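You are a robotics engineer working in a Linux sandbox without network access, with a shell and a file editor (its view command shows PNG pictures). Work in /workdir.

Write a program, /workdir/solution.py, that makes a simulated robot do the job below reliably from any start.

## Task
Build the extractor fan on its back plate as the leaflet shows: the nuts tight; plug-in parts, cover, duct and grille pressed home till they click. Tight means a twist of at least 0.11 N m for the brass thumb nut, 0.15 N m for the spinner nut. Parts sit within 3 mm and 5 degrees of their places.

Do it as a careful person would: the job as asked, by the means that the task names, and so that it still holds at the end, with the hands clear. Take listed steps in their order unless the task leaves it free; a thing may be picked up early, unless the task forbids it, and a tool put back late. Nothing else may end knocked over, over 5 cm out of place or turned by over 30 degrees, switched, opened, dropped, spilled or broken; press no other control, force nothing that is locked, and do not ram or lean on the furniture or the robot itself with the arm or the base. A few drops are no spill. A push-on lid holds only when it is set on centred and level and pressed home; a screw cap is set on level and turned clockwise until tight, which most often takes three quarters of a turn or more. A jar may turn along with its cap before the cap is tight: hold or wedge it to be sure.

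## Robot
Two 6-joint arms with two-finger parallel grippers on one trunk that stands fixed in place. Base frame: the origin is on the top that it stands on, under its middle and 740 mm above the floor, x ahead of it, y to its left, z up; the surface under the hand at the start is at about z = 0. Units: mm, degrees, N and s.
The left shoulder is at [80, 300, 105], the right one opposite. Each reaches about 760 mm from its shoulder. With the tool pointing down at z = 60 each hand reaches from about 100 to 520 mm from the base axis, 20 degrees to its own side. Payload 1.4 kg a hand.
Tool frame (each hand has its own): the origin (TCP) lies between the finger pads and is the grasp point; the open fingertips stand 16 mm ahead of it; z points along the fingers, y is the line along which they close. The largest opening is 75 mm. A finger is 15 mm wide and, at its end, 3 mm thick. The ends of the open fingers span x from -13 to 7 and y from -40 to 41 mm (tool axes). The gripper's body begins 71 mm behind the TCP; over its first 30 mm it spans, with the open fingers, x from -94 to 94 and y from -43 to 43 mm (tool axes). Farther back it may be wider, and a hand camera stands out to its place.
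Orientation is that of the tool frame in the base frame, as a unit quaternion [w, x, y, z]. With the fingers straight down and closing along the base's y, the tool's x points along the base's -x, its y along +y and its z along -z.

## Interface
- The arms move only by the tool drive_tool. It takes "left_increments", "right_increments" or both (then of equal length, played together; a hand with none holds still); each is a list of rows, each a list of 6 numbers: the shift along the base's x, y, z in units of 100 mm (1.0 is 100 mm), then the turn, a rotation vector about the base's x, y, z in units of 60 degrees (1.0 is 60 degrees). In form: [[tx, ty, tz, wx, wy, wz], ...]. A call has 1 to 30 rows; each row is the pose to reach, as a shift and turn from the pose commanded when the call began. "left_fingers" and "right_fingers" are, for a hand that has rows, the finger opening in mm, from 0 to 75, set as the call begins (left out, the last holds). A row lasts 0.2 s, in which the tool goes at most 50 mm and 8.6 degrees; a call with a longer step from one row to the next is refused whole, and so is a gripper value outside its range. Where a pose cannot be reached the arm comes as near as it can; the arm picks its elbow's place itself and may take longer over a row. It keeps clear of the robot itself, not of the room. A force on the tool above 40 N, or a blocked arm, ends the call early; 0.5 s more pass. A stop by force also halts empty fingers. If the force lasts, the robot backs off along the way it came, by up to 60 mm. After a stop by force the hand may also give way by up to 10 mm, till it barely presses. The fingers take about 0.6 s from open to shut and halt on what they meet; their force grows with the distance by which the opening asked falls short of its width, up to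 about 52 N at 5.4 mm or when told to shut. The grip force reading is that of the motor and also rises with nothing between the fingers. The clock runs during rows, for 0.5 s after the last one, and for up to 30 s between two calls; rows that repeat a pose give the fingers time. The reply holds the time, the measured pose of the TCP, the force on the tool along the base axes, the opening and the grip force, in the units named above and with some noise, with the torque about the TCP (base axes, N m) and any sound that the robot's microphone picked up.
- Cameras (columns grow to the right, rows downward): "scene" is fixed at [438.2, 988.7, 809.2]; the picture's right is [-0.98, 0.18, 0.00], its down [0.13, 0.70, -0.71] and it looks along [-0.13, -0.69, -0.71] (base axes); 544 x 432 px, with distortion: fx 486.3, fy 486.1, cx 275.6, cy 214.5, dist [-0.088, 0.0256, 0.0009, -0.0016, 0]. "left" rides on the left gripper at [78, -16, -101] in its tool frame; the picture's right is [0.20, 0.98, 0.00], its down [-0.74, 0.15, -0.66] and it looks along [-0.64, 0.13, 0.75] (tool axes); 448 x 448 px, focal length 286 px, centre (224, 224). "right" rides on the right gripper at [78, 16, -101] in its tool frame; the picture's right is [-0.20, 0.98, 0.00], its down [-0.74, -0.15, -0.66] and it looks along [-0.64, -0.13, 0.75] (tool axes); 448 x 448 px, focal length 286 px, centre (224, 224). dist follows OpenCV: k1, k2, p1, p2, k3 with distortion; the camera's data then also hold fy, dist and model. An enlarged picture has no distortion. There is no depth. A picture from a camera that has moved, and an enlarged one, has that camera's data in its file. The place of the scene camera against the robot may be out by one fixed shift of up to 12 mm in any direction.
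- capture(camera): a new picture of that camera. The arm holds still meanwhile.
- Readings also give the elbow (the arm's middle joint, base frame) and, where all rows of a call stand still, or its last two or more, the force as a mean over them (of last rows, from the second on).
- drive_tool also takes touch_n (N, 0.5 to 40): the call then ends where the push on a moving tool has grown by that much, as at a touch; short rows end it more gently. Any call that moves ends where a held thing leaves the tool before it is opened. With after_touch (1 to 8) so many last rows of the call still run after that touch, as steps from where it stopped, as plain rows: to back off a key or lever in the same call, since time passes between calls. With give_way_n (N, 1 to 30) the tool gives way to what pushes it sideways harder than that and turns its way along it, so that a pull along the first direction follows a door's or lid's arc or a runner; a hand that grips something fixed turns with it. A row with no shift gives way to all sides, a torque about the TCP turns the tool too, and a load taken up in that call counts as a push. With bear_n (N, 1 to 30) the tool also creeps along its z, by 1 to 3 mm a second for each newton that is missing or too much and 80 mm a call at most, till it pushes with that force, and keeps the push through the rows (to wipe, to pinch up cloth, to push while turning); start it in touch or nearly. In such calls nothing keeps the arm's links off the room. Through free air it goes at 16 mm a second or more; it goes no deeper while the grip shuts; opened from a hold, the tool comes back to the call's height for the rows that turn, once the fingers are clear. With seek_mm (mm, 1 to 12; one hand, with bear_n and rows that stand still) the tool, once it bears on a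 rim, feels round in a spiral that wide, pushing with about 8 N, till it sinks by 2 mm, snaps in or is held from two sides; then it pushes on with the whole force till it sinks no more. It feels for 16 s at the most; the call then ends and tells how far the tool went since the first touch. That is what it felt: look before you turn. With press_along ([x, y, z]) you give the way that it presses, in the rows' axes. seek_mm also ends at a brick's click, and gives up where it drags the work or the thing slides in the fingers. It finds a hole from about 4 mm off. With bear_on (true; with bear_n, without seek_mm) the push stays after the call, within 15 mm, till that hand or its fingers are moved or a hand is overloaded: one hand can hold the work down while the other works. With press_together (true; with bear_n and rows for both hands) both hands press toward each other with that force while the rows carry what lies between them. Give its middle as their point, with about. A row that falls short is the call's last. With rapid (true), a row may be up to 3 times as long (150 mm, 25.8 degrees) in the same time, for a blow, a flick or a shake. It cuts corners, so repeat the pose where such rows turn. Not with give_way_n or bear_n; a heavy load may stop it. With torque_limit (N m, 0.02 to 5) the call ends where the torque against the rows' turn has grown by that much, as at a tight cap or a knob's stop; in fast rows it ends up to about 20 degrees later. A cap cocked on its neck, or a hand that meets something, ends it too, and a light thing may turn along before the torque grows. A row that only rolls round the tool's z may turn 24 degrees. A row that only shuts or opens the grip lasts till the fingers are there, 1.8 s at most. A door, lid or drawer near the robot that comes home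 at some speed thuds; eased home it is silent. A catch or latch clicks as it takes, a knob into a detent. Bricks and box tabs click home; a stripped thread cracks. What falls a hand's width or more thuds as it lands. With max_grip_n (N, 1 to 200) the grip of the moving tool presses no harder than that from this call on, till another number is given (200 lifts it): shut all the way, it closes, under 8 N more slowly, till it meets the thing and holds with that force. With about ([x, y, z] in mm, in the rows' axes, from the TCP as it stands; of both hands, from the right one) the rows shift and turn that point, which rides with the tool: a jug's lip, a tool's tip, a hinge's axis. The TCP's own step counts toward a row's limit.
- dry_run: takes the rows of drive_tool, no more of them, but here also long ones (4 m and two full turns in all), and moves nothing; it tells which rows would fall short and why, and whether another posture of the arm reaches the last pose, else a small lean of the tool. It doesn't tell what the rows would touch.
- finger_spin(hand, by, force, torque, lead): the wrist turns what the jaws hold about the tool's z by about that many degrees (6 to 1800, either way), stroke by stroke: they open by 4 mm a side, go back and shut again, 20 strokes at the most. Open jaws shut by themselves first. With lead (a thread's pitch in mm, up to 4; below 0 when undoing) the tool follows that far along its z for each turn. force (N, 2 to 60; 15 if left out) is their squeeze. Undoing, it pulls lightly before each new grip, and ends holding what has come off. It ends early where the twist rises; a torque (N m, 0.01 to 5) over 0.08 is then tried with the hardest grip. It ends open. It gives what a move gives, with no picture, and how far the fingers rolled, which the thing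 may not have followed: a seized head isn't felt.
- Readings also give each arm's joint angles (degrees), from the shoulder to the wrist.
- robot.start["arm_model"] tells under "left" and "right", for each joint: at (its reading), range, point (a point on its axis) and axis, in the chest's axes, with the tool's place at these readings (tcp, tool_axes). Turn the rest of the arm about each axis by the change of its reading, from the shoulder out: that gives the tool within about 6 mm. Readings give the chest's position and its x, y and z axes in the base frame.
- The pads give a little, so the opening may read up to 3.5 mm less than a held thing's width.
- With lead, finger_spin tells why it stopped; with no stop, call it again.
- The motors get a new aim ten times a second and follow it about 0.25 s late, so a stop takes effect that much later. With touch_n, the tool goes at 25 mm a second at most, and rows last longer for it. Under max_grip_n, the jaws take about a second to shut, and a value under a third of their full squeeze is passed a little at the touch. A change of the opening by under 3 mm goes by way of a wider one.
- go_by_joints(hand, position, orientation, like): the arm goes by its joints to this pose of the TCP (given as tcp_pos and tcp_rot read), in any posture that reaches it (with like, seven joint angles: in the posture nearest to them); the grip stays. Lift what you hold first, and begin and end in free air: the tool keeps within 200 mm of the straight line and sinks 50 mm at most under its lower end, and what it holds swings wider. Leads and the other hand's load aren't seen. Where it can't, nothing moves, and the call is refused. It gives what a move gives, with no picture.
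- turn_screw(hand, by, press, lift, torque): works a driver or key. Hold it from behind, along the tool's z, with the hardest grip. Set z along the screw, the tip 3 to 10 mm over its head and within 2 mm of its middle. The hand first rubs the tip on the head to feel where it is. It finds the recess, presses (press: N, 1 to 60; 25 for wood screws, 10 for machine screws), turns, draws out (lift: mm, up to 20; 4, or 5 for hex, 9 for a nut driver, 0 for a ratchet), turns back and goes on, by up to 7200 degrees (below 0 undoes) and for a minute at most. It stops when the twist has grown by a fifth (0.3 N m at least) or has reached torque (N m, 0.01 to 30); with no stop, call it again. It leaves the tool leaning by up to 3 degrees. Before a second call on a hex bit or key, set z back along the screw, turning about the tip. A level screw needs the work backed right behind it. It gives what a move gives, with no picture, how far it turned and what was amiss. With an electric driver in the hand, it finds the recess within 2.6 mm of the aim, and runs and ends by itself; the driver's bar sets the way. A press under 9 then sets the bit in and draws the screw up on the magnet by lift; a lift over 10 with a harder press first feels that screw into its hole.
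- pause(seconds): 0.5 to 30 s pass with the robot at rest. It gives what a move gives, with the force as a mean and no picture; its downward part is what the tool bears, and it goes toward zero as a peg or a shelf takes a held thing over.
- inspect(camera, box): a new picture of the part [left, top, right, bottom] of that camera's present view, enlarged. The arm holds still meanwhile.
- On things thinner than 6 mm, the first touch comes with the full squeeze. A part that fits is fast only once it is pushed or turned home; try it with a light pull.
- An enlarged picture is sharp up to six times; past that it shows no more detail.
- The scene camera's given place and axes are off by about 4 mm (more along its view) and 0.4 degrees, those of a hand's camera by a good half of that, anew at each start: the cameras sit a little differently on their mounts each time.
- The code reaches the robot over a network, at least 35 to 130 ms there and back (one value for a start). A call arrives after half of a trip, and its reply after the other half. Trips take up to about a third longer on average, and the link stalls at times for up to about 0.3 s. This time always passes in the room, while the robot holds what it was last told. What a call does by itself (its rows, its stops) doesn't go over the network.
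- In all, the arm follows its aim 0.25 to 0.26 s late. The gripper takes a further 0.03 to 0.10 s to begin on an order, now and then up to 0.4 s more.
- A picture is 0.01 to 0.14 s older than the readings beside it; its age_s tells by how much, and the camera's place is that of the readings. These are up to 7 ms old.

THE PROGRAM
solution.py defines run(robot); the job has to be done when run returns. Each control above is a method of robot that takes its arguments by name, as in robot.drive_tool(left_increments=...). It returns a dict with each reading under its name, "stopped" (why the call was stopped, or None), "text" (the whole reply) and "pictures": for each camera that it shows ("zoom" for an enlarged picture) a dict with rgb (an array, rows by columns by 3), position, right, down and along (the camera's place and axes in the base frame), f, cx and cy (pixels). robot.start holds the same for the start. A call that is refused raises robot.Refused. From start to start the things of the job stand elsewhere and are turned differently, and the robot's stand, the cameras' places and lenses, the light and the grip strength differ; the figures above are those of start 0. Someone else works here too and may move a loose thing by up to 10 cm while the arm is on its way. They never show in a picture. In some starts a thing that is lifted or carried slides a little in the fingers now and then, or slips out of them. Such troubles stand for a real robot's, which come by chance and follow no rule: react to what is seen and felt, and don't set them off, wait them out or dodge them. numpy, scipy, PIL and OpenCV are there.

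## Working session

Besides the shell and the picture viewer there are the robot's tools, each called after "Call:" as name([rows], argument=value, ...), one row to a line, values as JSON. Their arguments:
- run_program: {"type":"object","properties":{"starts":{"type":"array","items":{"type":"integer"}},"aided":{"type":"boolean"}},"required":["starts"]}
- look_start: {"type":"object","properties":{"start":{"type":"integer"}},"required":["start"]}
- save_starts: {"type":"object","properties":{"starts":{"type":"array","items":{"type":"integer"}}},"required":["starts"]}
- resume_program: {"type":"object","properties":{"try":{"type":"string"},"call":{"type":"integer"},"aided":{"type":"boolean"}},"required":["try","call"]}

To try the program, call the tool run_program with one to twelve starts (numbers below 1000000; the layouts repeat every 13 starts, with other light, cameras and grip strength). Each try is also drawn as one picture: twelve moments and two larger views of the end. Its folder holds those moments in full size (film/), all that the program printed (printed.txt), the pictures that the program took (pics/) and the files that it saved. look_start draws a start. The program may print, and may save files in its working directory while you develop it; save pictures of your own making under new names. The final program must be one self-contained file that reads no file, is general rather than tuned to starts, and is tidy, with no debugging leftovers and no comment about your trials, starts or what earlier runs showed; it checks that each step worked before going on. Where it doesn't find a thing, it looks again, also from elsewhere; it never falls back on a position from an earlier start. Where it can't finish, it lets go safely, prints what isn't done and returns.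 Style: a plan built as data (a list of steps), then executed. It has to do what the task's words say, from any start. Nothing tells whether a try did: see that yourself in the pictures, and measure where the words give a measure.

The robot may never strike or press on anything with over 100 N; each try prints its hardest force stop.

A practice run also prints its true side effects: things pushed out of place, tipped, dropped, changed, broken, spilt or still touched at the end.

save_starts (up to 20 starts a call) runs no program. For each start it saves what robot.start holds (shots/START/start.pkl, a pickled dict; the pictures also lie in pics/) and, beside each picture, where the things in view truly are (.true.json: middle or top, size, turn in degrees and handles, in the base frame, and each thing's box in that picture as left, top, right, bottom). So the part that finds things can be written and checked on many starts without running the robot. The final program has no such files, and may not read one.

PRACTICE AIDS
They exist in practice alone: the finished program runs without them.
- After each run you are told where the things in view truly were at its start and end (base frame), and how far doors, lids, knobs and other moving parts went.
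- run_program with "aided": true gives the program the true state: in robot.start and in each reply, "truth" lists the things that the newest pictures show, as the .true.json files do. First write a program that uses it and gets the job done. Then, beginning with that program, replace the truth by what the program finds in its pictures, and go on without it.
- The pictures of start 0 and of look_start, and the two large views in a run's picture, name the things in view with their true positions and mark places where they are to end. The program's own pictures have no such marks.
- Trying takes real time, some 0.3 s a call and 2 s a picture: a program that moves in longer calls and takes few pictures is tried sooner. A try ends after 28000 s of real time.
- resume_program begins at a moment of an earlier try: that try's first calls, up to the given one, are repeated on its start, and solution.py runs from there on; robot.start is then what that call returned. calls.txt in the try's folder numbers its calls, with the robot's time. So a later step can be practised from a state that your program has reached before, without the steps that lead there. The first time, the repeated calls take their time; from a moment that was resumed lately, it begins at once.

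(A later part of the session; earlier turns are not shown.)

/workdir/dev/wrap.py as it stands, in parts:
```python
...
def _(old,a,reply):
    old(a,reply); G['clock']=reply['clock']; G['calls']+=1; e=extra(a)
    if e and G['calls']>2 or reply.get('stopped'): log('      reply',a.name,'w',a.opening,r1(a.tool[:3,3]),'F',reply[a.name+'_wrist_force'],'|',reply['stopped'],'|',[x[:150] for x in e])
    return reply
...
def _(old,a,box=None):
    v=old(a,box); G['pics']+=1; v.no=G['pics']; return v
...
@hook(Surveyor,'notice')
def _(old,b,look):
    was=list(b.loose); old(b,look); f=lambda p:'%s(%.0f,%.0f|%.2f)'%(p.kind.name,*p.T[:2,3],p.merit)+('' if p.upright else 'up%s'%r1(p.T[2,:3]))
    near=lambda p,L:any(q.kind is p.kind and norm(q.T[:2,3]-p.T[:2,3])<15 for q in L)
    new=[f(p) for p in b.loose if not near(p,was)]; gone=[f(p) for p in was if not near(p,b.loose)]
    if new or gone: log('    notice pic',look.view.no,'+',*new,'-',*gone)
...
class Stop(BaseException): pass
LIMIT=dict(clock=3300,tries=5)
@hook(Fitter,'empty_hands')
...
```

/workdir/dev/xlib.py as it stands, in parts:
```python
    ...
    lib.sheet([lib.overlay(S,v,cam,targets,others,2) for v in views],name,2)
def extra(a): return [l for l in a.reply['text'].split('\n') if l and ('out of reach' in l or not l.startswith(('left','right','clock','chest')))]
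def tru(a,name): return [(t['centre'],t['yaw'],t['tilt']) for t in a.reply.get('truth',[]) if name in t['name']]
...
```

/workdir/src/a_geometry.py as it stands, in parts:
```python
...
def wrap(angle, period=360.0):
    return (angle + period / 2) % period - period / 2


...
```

```bash
cd /workdir; python - <<'E'
import re
s=open('dev/wrap.py').read()
s=s.replace("""def _(old,b,look):
    was=list(b.loose); old(b,look);""","""def _(old,b,look,*a,**k):
    was=list(b.loose); old(b,look,*a,**k);""")
s=s.replace("LIMIT=dict(clock=3300,tries=5)","LIMIT=dict(clock=3600,tries=7)")
open('dev/wrap.py','w').write(s)
s=open('dev/xlib.py').read()
s=s.replace("not l.startswith(('left','right','clock','chest'))","not l.startswith(('left','right','clock','chest','stops so far'))")
open('dev/xlib.py','w').write(s)
E
for s in 59 61; do echo == $s; grep -v "    look\|stroke\|| None | \['stops so far" runs/050_start$s/log.txt | awk '/STEP 10/{p=1} /STEP 11/{p=0} p' | cut -c1-200; done
```

```text
== 59
 1412 STEP 10 cover
 1412   pick left cover [241. -69.] tilt -8 skew 0
 1418    loose cover m 0.99 136 moved [0.4 0.4 0.  0.  0.  0.3] rise -0.4 up [0. 0. 1.] d064
 1428     trim 5 pulses, off [ 0.5 -0.6  2.9 -0.3 -0.2  0. ] droop [0. 0. 0. 0. 0. 0.]
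 1434    held w 43.2 m 0.80 off [-0.9  0.   1.4  0.   0.1  0.1] d065
 1441    sight m 0.93 644 jump [0.3 0.2 0. ] held 0.77 rel [-0.3  0.9 39.9] lean [ 0.  -0.3] yaw -0.6 d066
 1443    sight m 0.95 576 jump [0.4 0.4 0. ] held 0.70 rel [-0.4  0.7 19.5] lean [ 0.1 -0.2] yaw -0.3 d067
 1446    WATCH m 0.55 best 0.68 moved [ 0.1  0.  -0.1 -0.1  0.1 -0.3] d068
 1446    sight m 0.95 567 jump [ 0.  -0.3  0. ] held 0.68 rel [-0.4  0.7 11.4] lean [ 0.  -0.2] yaw 0.2 d069
 1449     trim 3 pulses, off [ 0.4 -0.7  3.5 -0.3 -0.5  0.2]
 1449    WATCH m 0.46 best 0.62 moved [ 0.1 -0.2 -0.1 -0.1  0.  -0.3] d070
 1449    sight m 0.96 544 jump [-0.2 -0.2  0. ] held 0.62 rel [-0.1 -0.8  8.1] lean [-0.2  0.5] yaw 0.5 d071
 1452     trim 2 pulses, off [ 0.7 -0.5  3.5 -0.2 -0.6  0. ]
 1456    push to 0 4 N -> rel [0.4 0.4 4. ] F [5.5, -4.6, 12.5] catches 0 w 43.2
 1457    push to 0 8 N -> rel [-0.1  0.6  3.7] F [0.5, 0.5, 14.0] catches 0 w 43.2
 1459    push to 0 12 N -> rel [-0.1  0.8  3.4] F [0.0, -0.3, 16.7] catches 0 w 43.2
 1461    WATCH m 0.44 best 0.65 moved [ 0.1 -0.2  0.  -0.1  0.2 -0.3] d072
 1461    sight m 0.96 539 jump [ 0.1 -0.1 -0.2] held 0.65 rel [0.1 0.1 4.8] lean [-0.1  0. ] yaw 0.3 d073
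 1464    sight m 0.95 551 jump [0.2 0.2 0.2] held 0.65 rel [0.1 2.  7. ] lean [-0.1 -0.5] yaw 0.2 d074
 1469     trim 4 pulses, off [ 0.3 -0.5  2.4  0.1  0.   0.1]
 1469    sight m 0.96 544 jump [-0.1  0.   0. ] held 0.65 rel [-0.2  0.1  7. ] lean [ 0.  -0.1] yaw 0.1 d075
 1469     trim 0 pulses, off [ 0.4 -0.5  2.4  0.1  0.   0.1]
 1473    push to 0 4 N -> rel [0.  0.7 4.1] F [2.0, -2.2, 12.1] catches 0 w 43.2
 1475    push to 0 8 N -> rel [-0.5  0.7  3.8] F [1.2, -1.8, 14.0] catches 0 w 43.2
 1477    push to 0 12 N -> rel [0.1 0.9 3.6] F [0.9, 0.2, 18.7] catches 0 w 43.2
 1478    sight m 0.95 539 jump [ 0.3  0.2 -0.2] held 0.66 rel [-0.1  0.2  4.8] lean [0. 0.] yaw 0.1 d076
 1482    sight m 0.95 552 jump [-0.3 -0.4  0.2] held 0.63 rel [0.3 0.4 9. ] lean [ 0.  -0.2] yaw 0.1 d077
 1486     trim 4 pulses, off [ 0.4 -0.6  4.3 -0.2 -0.2  0.1]
 1486    sight m 0.96 533 jump [-0.5  0.  -0.2] held 0.63 rel [ 0.3 -1.8  9.1] lean [0.  0.3] yaw 0.1 d078
 1486     trim 0 pulses, off [ 0.9 -0.6  4.5 -0.2 -0.2  0.1]
 1491    push to 0 4 N -> rel [ 0.3 -1.6  1.5] F [4.7, -4.3, 10.5] catches 0 w 43.2
 1493    push to 0 8 N -> rel [ 0.6 -1.3  1.2] F [2.0, -2.0, 13.4] catches 0 w 43.2
 1494    push to 0 12 N -> rel [-0.8 -1.3  1. ] F [2.9, -3.2, 17.4] catches 0 w 43.2
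 1496    WATCH m 0.10 best 0.62 moved [ 1.1 -0.1  0.1  0.   1.9 -0.1] d079
 1496    sight m 0.95 530 jump [-0.1 -0.5  0. ] held 0.62 rel [ 0.1 -1.   1.7] lean [ 0.  -1.7] yaw 0.2 d080
 1519    press_on [95.3  5.6 76.9] catches 0
 1526 TROUBLE Trouble('the cover does not click home') ['install', 'latch']
 1526 PRINT Trying again: the cover does not click home.
 1530   put_down left cover
 1536    WATCH m 0.09 best 0.55 moved [-0.3  0.6 -0.1  0.1 -0.5  0.5] d081
 1539     trim 0 pulses, off [-0.7 -0.9  3.3  0.   0.4 -0.2]
 1546    put at [299. 319.] up [0. 0. 1.] [([299.0, 319.0, 21.0], -78.0, 0)]
 1546 STEP 10 cover
 1546   pick left cover [299. 319.] tilt -8 skew 0
 1550    loose cover m 0.90 157 moved [-0.3  0.2  0.   0.   0.  -0.3] rise 0.7 up [0. 0. 1.] d082
 1556     trim 2 pulses, off [ 0.3 -0.2  1.3  0.2  0.2  0. ]
 1562    held w 43.1 m 0.79 off [-3.9  0.  -1.8  0.1 -1.2 -0.1] d083
 1567    sight m 0.93 651 jump [ 0.7  0.7 -0.2] held 0.64 rel [-1.   1.4 40.8] lean [-0.3 -0.2] yaw 0.4 d084
 1570    WATCH m 0.49 best 0.47 moved [0. 0. 0. 0. 0. 0.] d085
 1570    sight m 0.93 588 jump [-0.5 -0.9  0.2] held 0.49 rel [ 1.6  0.6 20.1] lean [0. 0.] yaw 0.3 d086
 1573    WATCH m 0.50 best 0.53 moved [0. 0. 0. 0. 0. 0.] d087
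 1573    sight m 0.94 569 jump [-0.2 -0.5 -0.2] held 0.50 rel [ 0.8  0.2 10.3] lean [ 0.  -0.1] yaw 0.2 d088
 1578     trim 5 pulses, off [ 0.5 -0.4  3.8 -0.7 -0.1  0.2]
 1578    sight m 0.95 532 jump [0.5 0.7 0. ] held 0.62 rel [-0.8 -0.8  8.4] lean [0.4 0.6] yaw 0.1 d089
 1581     trim 2 pulses, off [ 0.6 -0.7  3.9 -0.6 -0.3  0.1]
 1584       reply left w 43.1 [354.5  33.3  51.6] F [1.2, -0.9, 7.9] | None | ['heard: snap']
 1584    push to 0 4 N -> rel [-0.4 -0.8 -0.8] F [1.2, -0.9, 7.9] catches 1 w 43.1
 1591 PRINT Fitted: cover
== 61
 1240 STEP 10 cover
 1240   pick left cover [ 141. -120.] tilt -8 skew 0
 1252    loose cover m 0.91 146 moved [-0.7 -0.1  0.   0.   0.   0. ] rise 0.6 up [0. 0. 1.] d060
 1258     trim 1 pulses, off [ 0.2 -0.5  2.2  0.1 -0.1 -0.2]
 1264    held w 43.1 m 0.83 off [-1.1 -0.1  0.4  0.2  0.3  0. ] d061
 1271    WATCH m 0.43 best 0.75 moved [-1.7 -0.3  0.2  0.  -3.1  0.4] d062
 1271    sight m 0.92 615 jump [ 0.3  0.6 -0.3] held 0.75 rel [ 3.4  1.5 42.1] lean [ 0.5 -3.2] yaw -0.6 d063
 1274    sight m 0.95 611 jump [-0.5 -0.1 -0.1] held 0.60 rel [ 0.9 -0.3 19.3] lean [-0.2  0. ] yaw -0.0 d064
 1276    WATCH m 0.32 best 0.74 moved [ 0.9  0.2  0.3  0.   1.5 -0.3] d065
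 1276    sight m 0.94 601 jump [-0.4 -0.8  0. ] held 0.50 rel [-0.2  0.  10.9] lean [0.1 1.4] yaw 0.3 d066
 1291     trim 14 pulses, off [ 0.4 -0.2  3.8 -0.3 -0.4  0. ]
 1291    WATCH m 0.45 best 0.72 moved [ 2.6 -0.5 -1.9 -0.3  0.5 -0.3] d067
 1291    sight m 0.95 563 jump [-0.1  0.2  0. ] held 0.72 rel [ 0.4 -2.1 10. ] lean [0.4 0. ] yaw 0.4 d068
 1298     trim 6 pulses, off [ 0.7 -0.9  5.7 -0.3 -0.7  0. ]
 1302    push to 0 4 N -> rel [-0.2  1.8  4.5] F [2.1, -2.8, 9.9] catches 0 w 43.1
 1304    push to 0 8 N -> rel [0.6 2.2 2.7] F [1.4, -1.1, 12.7] catches 0 w 43.1
 1306    push to 0 12 N -> rel [-0.7  1.7  2.5] F [4.6, -3.0, 19.0] catches 0 w 43.1
 1307    WATCH m 0.00 best 0.67 moved [ 3.8 -0.3 -1.4 -0.1  3.5  0.1] d069
 1307    sight m 0.94 510 jump [0.2 0.  0. ] held 0.67 rel [ 0.3 -1.2  4.8] lean [0.2 2.7] yaw -0.0 d070
 1312    WATCH m 0.44 best 0.65 moved [-0.1  0.3  0.1  0.2  0.   0.4] d071
 1312    sight m 0.95 483 jump [0.2 0.5 0.1] held 0.65 rel [ 1.1 -0.2  7.9] lean [-0.3  0.2] yaw -0.6 d072
 1315     trim 3 pulses, off [ 0.7 -0.6  5.6  0.  -0.8 -0.1]
 1315    WATCH m 0.40 best 0.67 moved [ 1.7 -0.7 -1.3 -0.2  0.  -0.3] d073
 1315    sight m 0.95 533 jump [-0.6 -0.9  0. ] held 0.67 rel [-0.3 -1.8 11. ] lean [ 0.7 -0.5] yaw 0.5 d074
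 1331     trim 14 pulses, off [-0.5 -0.4  5.1 -0.2 -0.4  0. ] droop [ 0.   0.   0.  -0.3  0.   0. ]
 1335    push to 0 4 N -> rel [-0.1 -1.2  6.7] F [0.3, -0.7, 11.1] catches 0 w 43.1
 1337    push to 0 8 N -> rel [ 0.1 -1.3  6.3] F [2.0, -2.4, 16.0] catches 0 w 43.1
 1339    push to 0 12 N -> rel [ 0.2 -0.1  3.3] F [-0.2, -0.8, 16.6] catches 0 w 43.1
 1340    WATCH m 0.07 best 0.64 moved [1.1 0.3 0.  0.2 2.2 0.3] d075
 1340    sight m 0.95 469 jump [ 0.   0.3 -0.3] held 0.64 rel [ 0.8 -0.1  4.9] lean [0.1 2. ] yaw -0.5 d076
 1344    WATCH m 0.50 best 0.71 moved [0.1 0.1 0.2 0.1 0.  0.1] d077
 1344    sight m 0.91 474 jump [0.4 0.6 0.3] held 0.71 rel [0.9 2.8 6.5] lean [0.  0.3] yaw -0.3 d078
 1350     trim 5 pulses, off [ 0.1 -0.4  2.3  0.2 -0.6 -0.2] droop [ 0.   0.   0.  -0.3  0.   0. ]
 1350    WATCH m 0.43 best 0.59 moved [ 0.1 -0.4 -0.1 -0.2  0.1 -0.4] d079
 1350    sight m 0.93 482 jump [-0.4 -0.6 -0.2] held 0.59 rel [-0.3  0.8  7.2] lean [ 0.7 -0.2] yaw 0.4 d080
 1362     trim 11 pulses, off [ 0.6 -0.6  3.1  0.  -0.5  0. ] droop [ 0.   0.   0.  -0.3  0.   0. ]
 1365    push to 0 4 N -> rel [-0.9  1.2  5.6] F [0.0, 1.0, 9.1] catches 0 w 43.1
 1367    push to 0 8 N -> rel [0.6 1.5 5.2] F [-0.5, 1.1, 13.5] catches 0 w 43.1
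 1369    push to 0 12 N -> rel [0.3 1.4 0.4] F [0.8, -0.6, 15.4] catches 0 w 43.4
 1371    sight m 0.93 449 jump [-0.4 -0.1 -0.1] held 0.61 rel [0.3 2.7 1.9] lean [ 0.1 -0.5] yaw 0.1 d081
 1375    WATCH m 0.40 best 0.65 moved [ 0.1  0.3 -0.1  0.1  0.3  0.2] d082
 1375    sight m 0.94 469 jump [ 0.1 -0.1  0.4] held 0.65 rel [0.1 0.4 9.2] lean [0.  0.3] yaw -0.2 d083
 1378     trim 2 pulses, off [ 0.7 -0.4  4.9 -0.3 -0.1  0. ] droop [ 0.   0.   0.  -0.3  0.   0. ]
 1378    WATCH m 0.53 best 0.66 moved [ 0.   0.1  0.1  0.1 -0.1  0.1] d084
 1378    sight m 0.95 469 jump [-0.2  0.  -0.3] held 0.66 rel [0.4 1.1 9.6] lean [-0.1 -0.5] yaw -0.1 d085
 1380     trim 2 pulses, off [ 1.  -0.7  5.1 -0.6 -0.2 -0.1] droop [ 0.   0.   0.  -0.3  0.   0. ]
 1384    push to 0 4 N -> rel [0.5 1.5 3.2] F [1.7, -1.3, 10.2] catches 0 w 43.5
 1386    push to 0 8 N -> rel [0.1 1.1 2.8] F [0.8, -2.0, 13.1] catches 0 w 43.5
 1388    push to 0 12 N -> rel [0.6 0.9 2.5] F [1.6, -1.1, 17.5] catches 0 w 43.5
 1389    WATCH m 0.30 best 0.67 moved [ 0.9  0.1 -0.2  0.   1.9  0.1] d086
 1389    sight m 0.93 454 jump [ 0.1 -0.3  0.2] held 0.67 rel [0.8 1.1 4. ] lean [-0.1  1.6] yaw -0.2 d087
 1393    sight m 0.90 461 jump [0.1 0.7 0. ] held 0.69 rel [0.7 2.4 7.4] lean [0.  0.1] yaw -0.1 d088
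 1397     trim 3 pulses, off [ 0.8 -0.8  5.  -0.2 -1.1 -0.1] droop [ 0.   0.   0.  -0.3  0.   0. ]
 1397    WATCH m 0.48 best 0.60 moved [ 0.1 -0.3 -0.2 -0.2  0.3 -0.4] d089
 1397    sight m 0.93 434 jump [ 0.  -0.3  0. ] held 0.60 rel [-0.7  0.6  9.8] lean [ 0.7 -0.6] yaw 0.4 d090
 1400     trim 3 pulses, off [ 0.9 -0.5  5.  -0.2 -0.6  0. ] droop [ 0.   0.   0.  -0.3  0.   0. ]
 1404    push to 0 4 N -> rel [-0.9  0.1  7.4] F [2.4, -1.3, 13.2] catches 0 w 43.5
 1406    push to 0 8 N -> rel [-0.7  0.   7.1] F [2.2, -0.8, 16.1] catches 0 w 43.5
 1408    push to 0 12 N -> rel [-0.3 -0.2  4.5] F [1.1, -0.8, 18.5] catches 0 w 43.5
 1410    sight m 0.93 437 jump [-0.3  0.  -0.2] held 0.60 rel [-0.5  1.   6.4] lean [ 0.1 -0.5] yaw -0.1 d091
 1414    WATCH m 0.45 best 0.64 moved [ 0.1  0.2 -0.2  0.1  0.3  0.2] d092
 1414    sight m 0.93 447 jump [ 0.1 -0.2  0.1] held 0.64 rel [-0.1 -1.4  8.3] lean [-0.1  0.2] yaw -0.0 d093
 1417     trim 3 pulses, off [ 0.6 -0.6  4.1 -0.6 -0.2 -0.1] droop [ 0.   0.   0.  -0.3  0.   0. ]
 1417    WATCH m 0.47 best 0.66 moved [0.  0.1 0.  0.1 0.  0.1] d094
 1417    sight m 0.93 432 jump [ 0.   0.  -0.1] held 0.66 rel [ 0.2 -0.8  8.8] lean [-0.2 -0.6] yaw -0.2 d095
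 1419     trim 1 pulses, off [ 0.8 -0.6  4.3 -0.7 -0.3  0. ] droop [ 0.   0.   0.  -0.3  0.   0. ]
 1423    push to 0 4 N -> rel [ 0.2 -1.5  5.1] F [0.0, 0.0, 8.9] catches 0 w 43.5
 1425    push to 0 8 N -> rel [-0.1 -1.2  2.7] F [0.2, 0.0, 11.9] catches 0 w 43.5
 1427    push to 0 12 N -> rel [-0.2 -1.6  2.3] F [0.4, 0.7, 16.2] catches 0 w 43.5
 1428    WATCH m 0.27 best 0.65 moved [ 0.8  0.1 -0.3  0.   1.9  0. ] d096
 1428    sight m 0.95 417 jump [0.4 0.8 0.1] held 0.65 rel [ 0.4 -0.8  3.8] lean [0.  1.7] yaw -0.0 d097
 1432    sight m 0.89 429 jump [0.1 0.2 0. ] held 0.64 rel [0. 3. 9.] lean [ 0.1 -0.1] yaw -0.1 d098
 1437     trim 5 pulses, off [ 0.7 -0.4  4.7  0.  -0.9 -0.1] droop [ 0.   0.   0.  -0.3  0.   0. ]
 1437    WATCH m 0.46 best 0.74 moved [ 1.3 -0.5 -1.5 -0.1  1.  -0.4] d099
 1437    sight m 0.91 415 jump [-0.8 -0.9 -0.1] held 0.74 rel [-1.2  0.8 10.4] lean [0.7 0.4] yaw 0.5 d100
 1453     trim 14 pulses, off [-0.2 -0.5  5.5 -0.2 -0.7  0. ] droop [ 0.   0.   0.  -0.3  0.   0. ]
 1456    push to 0 4 N -> rel [-1.   0.6  1.3] F [3.5, -2.4, 11.4] catches 0 w 43.5
 1458    push to 0 8 N -> rel [0.4 0.3 0.9] F [3.1, -1.7, 13.9] catches 0 w 43.5
 1460    push to 0 12 N -> rel [-0.5 -0.2  0.4] F [2.6, -2.2, 17.3] catches 0 w 43.5
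 1462    WATCH m 0.42 best 0.67 moved [0.1 0.2 0.2 0.2 0.1 0.3] d101
 1462    sight m 0.93 352 jump [ 0.3  0.2 -0.2] held 0.67 rel [0.5 1.5 1.8] lean [ 0.  -0.1] yaw -0.3 d102
 1486    press_on [95.6 10.1 77.4] catches 0
 1492 TROUBLE Trouble('the cover does not click home') ['install', 'latch']
 1492 PRINT Trying again: the cover does not click home.
 1497   put_down left cover
 1502    WATCH m 0.19 best 0.56 moved [-0.6  0.3 -0.1  0.  -1.2 -0.1] d103
 1505     trim 0 pulses, off [-1.1 -0.8  5.6 -0.2  0.  -0.1]
 1512    put at [178. -40.] up [0. 0. 1.] [([181.0, -47.0, 21.0], -156.0, 0)]
 1512 STEP 10 cover
 1512   pick left cover [178. -40.] tilt -8 skew 0
 1516    loose cover m 0.88 167 moved [ 3.2 -5.3  0.   0.   0.   0.6] rise 0.4 up [0. 0. 1.] d104
 1521     trim 1 pulses, off [ 0.6 -0.1  1.8  0.2  0.   0.1]
 1527    held w 43.1 m 0.82 off [-2.1  0.  -0.8  0.  -0.6  0. ] d105
 1532    WATCH m 0.20 best 0.55 moved [-2.   0.   0.5  0.  -4.2  0. ] d106
 1532    sight m 0.92 608 jump [-0.5  0.2 -0.4] held 0.55 rel [-0.4  2.7 42.5] lean [ 0.3 -4.5] yaw 0.4 d107
 1535    sight m 0.94 620 jump [ 0.  -0.3 -0.1] held 0.62 rel [-0.5 -1.7 19.4] lean [0.1 0.2] yaw -0.1 d108
 1537    sight m 0.94 585 jump [-0.6 -0.2  0.1] held 0.63 rel [-0.2  1.  11.1] lean [ 0.1 -0.1] yaw -0.1 d109
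 1542     trim 5 pulses, off [ 0.4 -0.4  3.3 -0.1  0.  -0.1]
 1542    sight m 0.94 560 jump [0.6 0.1 0. ] held 0.61 rel [0.5 0.2 7.9] lean [-0.1 -0.1] yaw -0.1 d110
 1544     trim 1 pulses, off [ 0.5 -0.3  3.5 -0.1 -0.1  0. ]
 1548       reply left w 43.1 [355.1  32.6  53.4] F [3.4, -3.2, 7.9] | None | ['heard: snap']
 1548    push to 0 4 N -> rel [ 0.7  0.2 -0.5] F [3.4, -3.2, 7.9] catches 1 w 43.1
 1554 PRINT Fitted: cover
```

```bash
cd /workdir; for s in 62; do echo == $s; grep -v "    look\|stroke\|| None | \['stops so far" runs/050_start$s/log.txt | awk '/STEP 13/{p=1} /STEP 14/{p=0} p' | cut -c1-200; done; cat src/j_survey.py
```

```text
== 62
 1885 STEP 13 duct
 1889   pick left duct [683. 253.] tilt -44 skew 0
 1893    loose duct m 0.71 113 moved [ 1.7 -0.6  0.   0.   0.   0. ] rise 0.0 up [0. 0. 1.] d091
 1902     trim 5 pulses, off [-0.1  0.2  1.4  0.4  0.   0.3]
 1908    WATCH m 0.30 best 0.36 moved [0. 0. 0. 0. 0. 0.] d092
 1918 TROUBLE Trouble('the fingers have no good hold on the duct') ['install', 'fetch', 'bring_near', 'pick']
 1918 PRINT Trying again: the fingers have no good hold on the duct.
 1921 STEP 13 duct
 1933   pick left duct [673. 249.] tilt -38 skew 0
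 1938    loose duct m 0.89 155 moved [-0.3 -2.1  0.   0.   0.   0. ] rise -0.4 up [0. 0. 1.] d093
 1952     trim 11 pulses, off [-0.3 -0.2  1.1 -0.3  0.  -0.3] droop [ 0.   0.  -0.3  0.   0.   0. ]
 1959    held w 3.6 m 0.86 off [ 5.4  0.3 -5.  -1.2  0.1  0.7] d094
 1964   put_down left duct
 1978     trim 1 pulses, off [-0.9 -1.6  5.1 -0.3  0.3  0. ]
 1985    put at [220. -63.] up [0. 0. 1.] [([222.0, -58.0, 46.0], 89.0, 0)]
 1985   pick left duct [220. -63.] tilt -24 skew 0
 1989    loose duct m 0.89 162 moved [2.  2.2 0.  0.  0.  0. ] rise -0.2 up [0. 0. 1.] d095
 1996     trim 4 pulses, off [ 0.1 -0.3  7.6 -0.6 -0.3  0. ]
 2003    held w 3.1 m 0.91 off [ 3.4  0.  -0.4  0.7 -0.4  0.2] d096
 2009    WATCH m 0.49 best 0.48 moved [0. 0. 0. 0. 0. 0.] d097
 2009    sight m 1.00 50 jump [-0.6 -0.5  0.2] held 0.49 rel [ 0.2  1.8 95.2] lean [ 0.3 -0.2] yaw -0.1 d098
 2013    WATCH m 0.41 best 0.46 moved [0. 0. 0. 0. 0. 0.] d099
 2013    sight m 0.81 156 jump [ 0.  -1.1  0.1] held 0.41 rel [ 0.4  0.9 17.3] lean [ 0.4 -0.1] yaw -0.2 d100
 2016    WATCH m 0.50 best 0.50 moved [0. 0. 0. 0. 0. 0.] d101
 2016    sight m 0.83 168 jump [0.3 0.4 0.5] held 0.50 rel [-0.3 -1.2  8.2] lean [ 0.3 -0.1] yaw -0.5 d102
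 2025     trim 8 pulses, off [ 0.5 -0.2  4.2  0.1 -0.6  0. ]
 2025    WATCH m 0.47 best 0.48 moved [0. 0. 0. 0. 0. 0.] d103
 2025    sight m 0.82 167 jump [-0.1 -0.3 -0.3] held 0.47 rel [ 0.7  0.1 10.5] lean [-0.6 -0.1] yaw -0.5 d104
 2027     trim 1 pulses, off [ 0.6 -0.1  4.5  0.1 -0.6  0. ]
 2031       reply left w 3.5 [463.5 194.9 100.1] F [1.8, -1.4, 6.8] | None | ['heard: snap']
 2031    push to 0 4 N -> rel [ 0.9  3.9 -2.5] F [1.8, -1.4, 6.8] catches 1 w 3.5
 2037 PRINT Fitted: duct


# ---------------------------------------------------------------------------------------------- finding things

LEAFLET_FACE = np.array([(x, -96.5 + 151.5 * s, 265 * s) for x in range(-205, 206, 10) for s in np.linspace(0.01, 0.99, 30)])
FAINT, LIKELY, SURE = 0.06, 0.3, 0.5


@dataclass(eq=False)
class Look:
    """A wide picture of the table, with the posture of the robot as it was taken."""
    arm: Arm
    q: np.ndarray
    opening: float
    balls: np.ndarray
    view: View = None

    @property
    def camera(self):
        return self.arm.chain.camera(self.q)

    @property
    def hand(self):
        return Body(hand_model(round(self.opening)), self.arm.chain.tool(self.q), unsure=True)

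    def hidden(self, bodies, rays):
        """For rays from the camera, whether the robot or one of the bodies is in the way."""
        eye = self.camera[:3, 3]
        to_balls = self.balls[:, :3] - eye
        along = rays @ to_balls.T
        return ((cast([self.hand] + bodies, eye, rays)[2] >= 0)
                | ((along > 0) & (norm(to_balls) ** 2 - along ** 2 < (self.balls[:, 3] + 8) ** 2)).any(1))

    def sees(self, point, bodies):
        """Whether a point is in plain sight."""
        local = carry(inverse(self.camera), point)
        return norm(local[:2]) < 0.72 * local[2] and not self.hidden(bodies, unit(point - self.camera[:3, 3])[None])[0]

    def shows(self, bodies):
        """How well each cell of the table is shown."""
        shown = clearness(self.camera)
        near = np.flatnonzero(shown)
        shown[near] *= np.where(self.hidden(bodies, unit(CELLS[near] - self.camera[:3, 3])), 0.1, 1)
        return shown

    def unexplained(self, bodies):
        """A mask of the pixels that show neither the robot nor one of the bodies."""
        grid = np.mgrid[1.5:WIDE_SIZE:4, 1.5:WIDE_SIZE:4].T
        hidden = self.hidden(bodies, self.view.rays(grid.reshape(-1, 2)) @ self.camera[:3, :3].T).reshape(grid.shape[:2])
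        return cv2.dilate(np.kron(hidden, np.ones((4, 4))), np.ones((7, 7))) == 0

    def evidence(self, hues, unexplained):
        """A picture that is 1 where one of some hues shows, -1 where the bare table shows, and 0 elsewhere."""
        masks = self.view.hues
        return (sum(masks[hue] for hue in hues) - masks["table"].astype(int)).astype(np.float32) * unexplained

    def bare(self, body, unexplained):
        """The share of a body in whose place the picture shows the bare table."""
        local = carry(inverse(self.camera) @ body.T, body.model.cloud)
        pixels = self.view.project(local)
        pixels = pixels[self.view.holds(pixels) & (local[:, 2] > 20)].round().astype(int)
        size = 2 * int(5 * self.view.f / norm(local.mean(0))) + 3
        table = cv2.erode(self.view.hues["table"].astype(np.uint8), np.ones((size, size))) & unexplained
        return table[pixels[:, 1], pixels[:, 0]].sum() / len(local)

    def overlap(self, body, evidence, reach):
        """Slides a body's shape over the evidence by up to reach pixels. Gives the best agreement, and the body there."""
        view, camera = self.view, self.camera
        local = carry(inverse(camera) @ body.T, body.model.corners)
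        pixels = view.project(local).clip(-40, WIDE_SIZE + 40)
        step = max(1.0, np.ptp(pixels, axis=0).max() / 40)
        pad, size = int(reach / step), (np.ptp(pixels, axis=0) / step).astype(int) + 10
        grid = pixels.min(0) + step * (np.mgrid[-pad:size[0] + pad, -pad:size[1] + pad].T - 4)
        own = grid[pad:pad + size[1], pad:pad + size[0]]
        inside = cast([body], camera[:3, 3], view.rays(own.reshape(-1, 2)) @ camera[:3, :3].T)[2].reshape(size[::-1]) >= 0
        if local[:, 2].min() < 20 or not inside.any():
            return 0.0, body
        near, far = (cv2.dilate(inside.astype(np.float32), np.ones((n, n))) for n in (3, 7))
        shape = inside / inside.sum() - (far - near) / max((far - near).sum(), 1)
        scores = cv2.matchTemplate((view.sample(grid, evidence) * view.holds(grid)).astype(np.float32),
                                   shape.astype(np.float32), cv2.TM_CCORR)
        _, score, _, best = cv2.minMaxLoc(scores)
        at = view.project(carry(inverse(camera), body.middle)) + step * (np.array(best) - pad)
        return score / 2, body.moved(pose(view.spot(camera, at, body.middle[2]) - body.middle))

    def trial(self, kind, rest, seed, evidence, reach, others):
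        """The part that best explains the evidence around a pixel, if it rests on the table with some turn."""
        at = self.view.spot(self.camera, seed, Part(kind, kind.resting(rest, Z)).centre[2])
        bodies = [Body(kind.model, kind.resting(R, at)) for R in kind.turns(rest, 6)]
        score, body = max((self.overlap(body, evidence, reach) for body in bodies), key=lambda option: option[0])
        if score < 0.3:
            return None
        body = self.overlap(body, evidence, 6)[1]
        result = fit([self.view], self.camera, [body], [self.hand] + others, pose(body.middle), [6, 6, 1, 0.2, 0.2, 12], [5, 3, 2, 1])
        score = self.overlap(body.moved(result.move), evidence, 0)[0]
        nearness = min(1, 1.1 - norm(at - self.camera[:3, 3]) / 2500)
        return Part(kind, kind.settled(result.move @ body.T, rest[2]), score * result.match * nearness * (0.9 + 0.1 * max(rest[2, 2], 0)))

    def parts(self, rests, others):
        """Parts that may be in this picture besides the other bodies; rests gives the turns that each kind may have."""
        camera, unexplained = self.camera, self.unexplained(others)
        for kind in rests:
            evidence = self.evidence(kind.hues, unexplained)
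            for patch in patches(cv2.morphologyEx((evidence > 0).astype(np.uint8), cv2.MORPH_OPEN, np.ones((2, 2))), 25):
                spots = self.view.spot(camera, patch, kind.model.middle[2])
                near = (norm(spots - camera[:3, 3]) < 620) & (abs(spots - CELLS.mean(0)) < np.ptp(CELLS, axis=0) / 2 + 40).all(1)
                if near.sum() < 25:
                    continue
                width = self.view.f * kind.bulk / np.median(carry(inverse(camera), spots[near])[:, 2])
                if not 0.3 < near.sum() / width ** 2 < (5 if kind.bulk < 40 else 20):
                    continue
                reach = max(width / 2, 10)
                tiles = np.unique((patch[near] - patch[near].min(0)) // int(3.5 * reach), axis=0, return_inverse=True)[1].ravel()
                for tile, rest in product(np.flatnonzero(np.bincount(tiles) > 0.25 * width ** 2), rests[kind]):
                    part = self.trial(kind, rest, patch[near][tiles == tile].mean(0), evidence, reach, others)
                    if part:
                        yield part

    def leaflets(self):
        """Poses of the leaflet that the straight borders of the bare table suggest."""
        view, camera = self.view, self.camera
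        table = cv2.morphologyEx(view.hues["table"].astype(np.uint8), cv2.MORPH_OPEN, np.ones((5, 5)))
        for contour in cv2.findContours(table, cv2.RETR_LIST, cv2.CHAIN_APPROX_NONE)[0]:
            corners = cv2.approxPolyDP(contour, 2.5, True)[:, 0]
            for ends in zip(corners, np.roll(corners, -1, 0)):
                a, b = sorted(view.spot(camera, np.array(ends), 0), key=lambda p: -np.arctan2(*(p - camera[:3, 3])[1::-1]))
                if norm(ends[0] - ends[1]) > 35 and 50 < norm(b - a) < 470 and view.holds(np.mean(ends, 0), 5):
                    for corner, x in ((a, -210), (b, 210)):
                        yield standing(*corner[:2], np.degrees(np.arctan2(*(b - a)[1::-1]))) @ standing(-x, 96.5)

    def printed(self, others, leaflets):
        """For each pose of the leaflet, how much of the picture shows print on its face, less what shows none."""
        blue = tone(self.view.smooth[..., 2])
        busy = cv2.blur(abs(blue - cv2.blur(blue, (7, 7))), (15, 15)) > 0.03
        evidence = np.where(self.view.hues["table"], -2, np.where(busy, 1, -0.5)) * self.unexplained(others)
        local = np.array([carry(inverse(self.camera) @ T, LEAFLET_FACE) for T in leaflets])
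        pixels, facing = self.view.project(local), unit(np.cross(local[:, 1] - local[:, 0], local[:, -1] - local[:, 0]))
        size = np.maximum(0, (local * facing[:, None]).sum(-1)) * 300 ** 2 / norm(local) ** 3
        return (self.view.sample(pixels, evidence.astype(np.float32)) * size * self.view.holds(pixels) * (local[..., 2] > 20)).mean(1)


def gaze(chain, target, yaw, pitch, lean, distance):
    """Joint angles at which the camera sees a target from a distance, in the part of its picture above the fingers."""
    out = target - chain.base
    R = turn(Z * np.degrees(np.arctan2(out[1], out[0]))) @ turn(-Y * pitch) @ turn(X * lean) @ turn(Z * yaw) @ DOWN
    return chain.solve(pose(target - R @ carry(chain.mount, distance * unit(np.array([0, -0.45, 1.0]))), R), 4.0)


@lru_cache(None)
def lookouts(name):
    """Postures from which an arm can look over the table, and how well each one shows each cell."""
    chain, postures, shown = Chain(name, FLAW_MEAN), [], []
    for azimuth, r, z, tilt, yaw in product(range(-75, 91, 15), (200, 270, 350, 430, 510), (160, 240), (0, 15, 30, 45), (-100, -50, 0, 50, 100)):
        azimuth *= -chain.side
        q = chain.solve(pose(chain.base + r * heading(azimuth) + z * Z, turn(Z * azimuth) @ turn(-Y * tilt) @ turn(Z * yaw) @ DOWN), 5.0)
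        if q is not None:
            postures.append(q)
            shown.append(clearness(chain.camera(q)))
    return np.array(postures), np.array(shown)


def clearness(camera):
    """How well a hand's camera shows each cell of the table: near, from above, and clear of the fingers."""
    local = carry(inverse(camera), CELLS)
    u, v = (local[:, :2] / np.maximum(local[:, 2:], 1)).T
    steep = (camera[2, 3] - CELLS[:, 2]) / norm(local)
    return ((abs(u) < 0.7) & (v > -0.7) & (v < 0.75 * abs(u) - 0.1) & (v < 0.35)) * np.clip(
        np.minimum((640 - norm(local)) / 340, (steep - 0.35) / 0.3), 0, 1)


class Surveyor(Bench):
    """Finds the things on the table, and the flaws of the arms."""

    def __init__(self, robot):
        super().__init__(robot)
        self.looks = []

    def outlook(self, arm, q, opening):
        other = self.other(arm)
        return Look(arm, q, opening, np.vstack([arm_balls(other.chain, other.q), arm_balls(arm.chain, q)[11:]]))

    def look(self, arm):
        look = replace(self.outlook(arm, arm.q, arm.opening), view=arm.picture())
        self.looks.append(look)
        self.unseen = 0.03 + 0.97 * self.unseen * (1 - 0.85 * look.shows(self.scenery()))
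        return look

    def interest(self):
        """How much each cell is worth a look: where a part may be, and most where one has been seen badly."""
        reach = np.min([norm(CELLS - arm.chain.base) for arm in self.arms], 0)
        chance = np.clip((780 - reach) / 100, 0, 1)
        if self.plate is not None:
            chance *= 0.1 + around(self.plate[:3, 3], 300)
        taken = self.scenery(but=[part for part in self.loose if part.merit < SURE]) + self.walls()
        chance *= np.min([body.model.distance(carry(inverse(body.T), CELLS - 6 * Z)) for body in taken], 0) > 8
        return self.unseen * (chance + sum(150 * (1 - part.merit) ** 4 * around(part.T[:3, 3], 25) for part in self.loose))

    def look_around(self, interest, arms):
        """Looks from the free posture that shows most of the cells of interest and has not been used lately."""
        options = []
        for arm in arms:
            postures, shown = lookouts(arm.name)
            ease = 1 / (1 + abs(postures - arm.q).max(1) / 300)
            for look in self.looks:
                ease *= (look.arm is not arm) | (abs(postures - look.q).max(1) > 20)
            space = self.space(arm)
            for k in islice((k for k in np.argsort(-ease * (shown @ interest)) if space.free(postures[k], 30, 100)), 25):
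                options.append((ease[k] * self.outlook(arm, postures[k], 10).shows(self.scenery()) @ interest, arm, postures[k]))
        for _, arm, q in sorted(options, key=lambda option: -option[0]):
            if self.way(arm, q):
                self.travel(arm, q, None if arm.held else 10)
                return self.look(arm)
        raise Trouble("there is no place to look from")

    def lacking(self, kind):
        """How many parts of a kind are neither fitted, nor held, nor seen well."""
        sure = [part for part in self.loose if part.merit >= SURE] + self.fitted + [arm.held for arm in self.arms if arm.held]
        return kind.count - sum(part.kind is kind for part in sure)

    def rests(self, kind):
        """The turns with which a part of a kind may rest on the table."""
        return [np.eye(3)] + [turn(fall) for fall in kind.falls if kind in self.fallen]

    def notice(self, look, least=LIKELY):
        """Brings the list of loose parts up to date with a look; a lacking part is listed if it has the least merit."""
        others = self.fixtures() + self.assembly(True) + [arm.held.body(arm.tool, True) for arm in self.arms if arm.held]
        unexplained = look.unexplained(others)
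        for part in self.loose:
            bare = look.bare(part.body(), unexplained)
            if part.merit >= SURE > part.merit * (1 - bare) ** 2:
                self.unseen = np.maximum(self.unseen, 3 * around(part.T[:3, 3], 70))
            part.merit *= (1 - bare) ** 2
        kinds = [kind for kind in KINDS.values() if sum(part.kind is kind for part in self.fitted) < kind.count]
        self.sift(list(look.parts({kind: self.rests(kind) for kind in kinds}, others)), look)
        others += [part.body(unsure=True) for part in self.loose if part.merit >= SURE]
        self.sift(list(look.parts({kind: self.rests(kind) for kind in kinds if self.lacking(kind) > 0}, others)), look, least)

    def sift(self, found, look, least=LIKELY):
        """Keeps those of the known and the newly found parts that no better one clashes with."""
        old, self.loose, eye = self.loose, [], look.camera[:3, 3]
        for part in sorted(old + found, key=lambda part: -part.merit):
            body, better = part.body(), [other.body() for other in self.loose]
            twins = [other for other in self.loose if other.kind is part.kind and norm(other.centre - part.centre) < part.kind.bulk / 2]
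            if part.merit < least or twins or distance_to(better, carry(body.T, body.model.cloud)) < 0:
                continue
            if part in old or part.merit > 0.7 or cast(better, eye, unit(body.middle - eye)[None])[2][0] < 0:
                self.loose.append(part)

    def measure_loose(self, arm, part, span):
        """Fits a loose part to a close picture, in all the ways that it may rest.

        Gives its pose on the table, how much higher than that it is seen, and the fit.
        """
        kind, camera = part.kind, arm.camera
        view = self.close_view(arm, np.vstack([carry(part.T, kind.model.corners) + span * d for d in (X, -X, Y, -Y)]))
        others = [self.hand(arm)] + self.scenery(but=[part], unsure=True)
        best, least, pixel = None, -np.inf, view.project(carry(inverse(camera), part.centre))
        rests = [part.T[:3, :3]] + [rest for rest in self.rests(kind) if kind in self.fallen and rest[2] @ part.up < 0.99]
        for R in (R for rest in rests for R in kind.turns(rest, 6)):
            height = Part(kind, kind.resting(R, Z)).centre[2]
            body = Body(kind.model, kind.resting(R, view.spot(camera, pixel, height)))
            body = body.moved(slid_across(view, camera, body, others, body.middle, span))
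            spin = 6 if kind.period or abs(R[2, 2]) < 0.5 else 0.01
            result = fit([view], camera, [body], others, pose(body.middle), [5, 5, 3, 0.3, 0.3, spin], [3, 2, 1.2, 0.8])
            seen = Part(kind, result.move @ body.T)
            merit = result.merit(3) - ((seen.centre[2] - height) / 11) ** 2
            if merit > least:
                best = kind.facing(kind.settled(seen.T, R[2]), part.T[:3, 2]), seen.centre[2] - height, result
                least = merit + 0.02
        return best

    def look_closer(self, look):
        """Takes enlarged pictures of the doubtful parts that the newest look shows."""
        for part in self.loose:
            if part.merit < SURE and self.lacking(part.kind) > 0 and look.sees(part.body().middle, self.scenery(but=[part])):
                T, _, found = self.measure_loose(look.arm, part, 12)
                if found.merit(2.4) > POOR:
                    part.T, part.merit = T, max(found.match, SURE)
                else:
                    part.merit *= 0.8
        self.sift([], look)

    def search(self, wanted, tries, least=LIKELY):
        """Looks around, so many times at the most, for as long as something is wanted."""
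        for _ in range(tries):
            if not wanted():
                break
            look = self.look_around(self.interest(), self.arms)
            self.notice(look, least)
            self.look_closer(look)

    def find(self, kind):
        """The loose parts of a kind, the one that was seen best first."""
        def found():
            return sorted((part for part in self.loose if part.kind is kind and part.merit >= SURE), key=lambda part: -part.merit)

        self.search(lambda: not found(), 4)
        if not found():
            self.fallen.setdefault(kind, Z)
        self.search(lambda: not found(), 30, FAINT)
        for part in found():
            part.T = kind.facing(part.T, self.fallen.get(kind, Z))
        return found()

    def find_leaflet(self):
        """Puts the leaflet where all looks so far agree with it best, if they show enough of it."""
        self.leaflet = None
        leaflets = [T for look in self.looks for T in look.leaflets() if 450 < T[0, 3] < 950]
        if leaflets:
            merits = sum(look.printed(self.scenery(unsure=True), leaflets) for look in self.looks)
            if merits.max() > 0.3:
                self.leaflet = leaflets[merits.argmax()]

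    def sight_plate(self, look):
        """Adds a picture to those that gauge its arm, if it shows the plate."""
        found = acquire_plate(look.view, look.camera, look.arm.chain.mount, look.opening, self.gauge.plate)
        if found:
            self.gauge.sightings.append(Sighting(look.arm, look.q, found[0], found[1].spread, found[1].match))
            self.gauge.solve()
            self.plate = self.gauge.plate

    def viewpoints(self, arm, target):
        """Free postures from which an arm's camera looks down at a point, and the arm's weight takes up its play."""
        space = self.space(arm)
        ways = product((0, -35, 35, -70, 70, -100, 100), (0, 15, 30, 45), (0, -20, 20), (220, 280, 340))
        return [q for q in (gaze(arm.chain, target, *way) for way in ways)
                if space.free(q, 30, 60) and q[1] > -42 and unit(arm.chain.camera(q)[:3, 3] - target)[2] > 0.55]

    def calibrate(self, arm, wanted):
        """Looks at the plate from postures that differ as much as they can."""
        options = self.viewpoints(arm, carry(self.plate, (25, 0, DECK)))
        for _ in range(wanted + 5):
            taken = [s.q for s in self.gauge.sightings if s.arm is arm]
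            if len(taken) >= wanted or not options:
                break
            novelty = [min(norm((q - old) * (1, 1, 1, 1, 1.5, 0.5)) for old in taken or [arm.q]) for q in options]
            q = options.pop(np.argmax(novelty))
            if self.way(arm, q):
                self.travel(arm, q)
                self.sight_plate(self.look(arm))

    def draw_in(self):
        """Lifts the hands from where they start, and parks them."""
        for arm in self.arms:
            arm.anchor()
            arm.follow([self.space(arm).raised(arm.q, 140, 300), PARKED], fingers=10)

    def known_table(self):
        """The part of the table that lies between the things on it."""
        points = [body.T[:3, 3] for body in self.scenery(but=[part for part in self.loose if part.merit < SURE])]
        points += list(carry(self.plate, PLATE.solids[0].corners))
        return Hull([(x, y, z) for x, y, _ in points for z in (-100, 0)], TABLE, step=99)

    def survey(self):
        """Finds the plate, the leaflet and the parts, keeping out of the room that has not been seen yet."""
        for _ in range(25):
            if self.plate is None:
                self.sight_plate(self.look_around(self.interest() * (0.2 + around(400 * X, 200)), self.arms))
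        if self.plate is None:
            raise Stuck("the back plate is not to be seen")
        for arm in self.arms:
            self.park(self.other(arm))
            self.calibrate(arm, 3)
        for _ in range(8):
            self.find_leaflet()
            if self.leaflet is not None:
                break
            self.look_around(self.interest() * (CELLS[:, 0] > 450), self.arms)
        self.unknown = [LOW_AIR]
        for arm, views in ((self.right, 5), (self.left, 6)):
            self.park(self.other(arm))
            self.calibrate(arm, views)
        self.find_leaflet()
        for look in self.looks:
            self.notice(look)
        self.unseen = np.prod([1 - 0.85 * look.shows(self.scenery()) for look in self.looks], 0)
        self.looks = deque(self.looks, 12)
        self.search(lambda: any(self.lacking(kind) > 0 for kind in KINDS.values()), 20)
        self.unknown, self.table = [], self.known_table()
```

```bash
cd /workdir; grep -H "TROUBLE.*slipped" runs/0[34-5]*/log.txt | cut -c1-260 | grep -v "049_\|048_\|047_" | tail -40; ls runs | sed 's/_start.*//' | uniq -c | tail -15
```

```text
runs/044_start38/log.txt:  975 TROUBLE Trouble('the thumb nut has slipped out of the fingers') ['install', 'fetch', 'bring_near', 'put_down', 'travel', 'check_move', 'check_hold']
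runs/044_start38/log.txt: 1000 TROUBLE Trouble('the thumb nut has slipped out of the fingers') ['install', 'approach', 'travel', 'check_move', 'check_hold']
runs/044_start45/log.txt: 1103 TROUBLE Trouble('the damp sensor has slipped out of the fingers') ['install', 'approach', 'travel', 'check_move', 'check_hold']
runs/044_start47/log.txt:  370 TROUBLE Trouble('the motor has slipped out of the fingers') ['install', 'approach', 'travel', 'check_move', 'check_hold']
runs/050_start53/log.txt: 1020 TROUBLE Trouble('the thumb nut has slipped in the fingers, or out of them') ['install', 'fetch', 'bring_near', 'pick', 'slide', 'check_move', 'check_hold']
runs/050_start54/log.txt:  632 TROUBLE Trouble('the motor has slipped in the fingers, or out of them') ['install', 'approach', 'travel', 'check_move', 'check_hold']
      5 034
      9 035
      1 036
      3 037
      3 038
      3 039
     12 040
      1 041
      1 042
      1 043
     12 044
      1 047
      4 048
      1 049
     12 050
```

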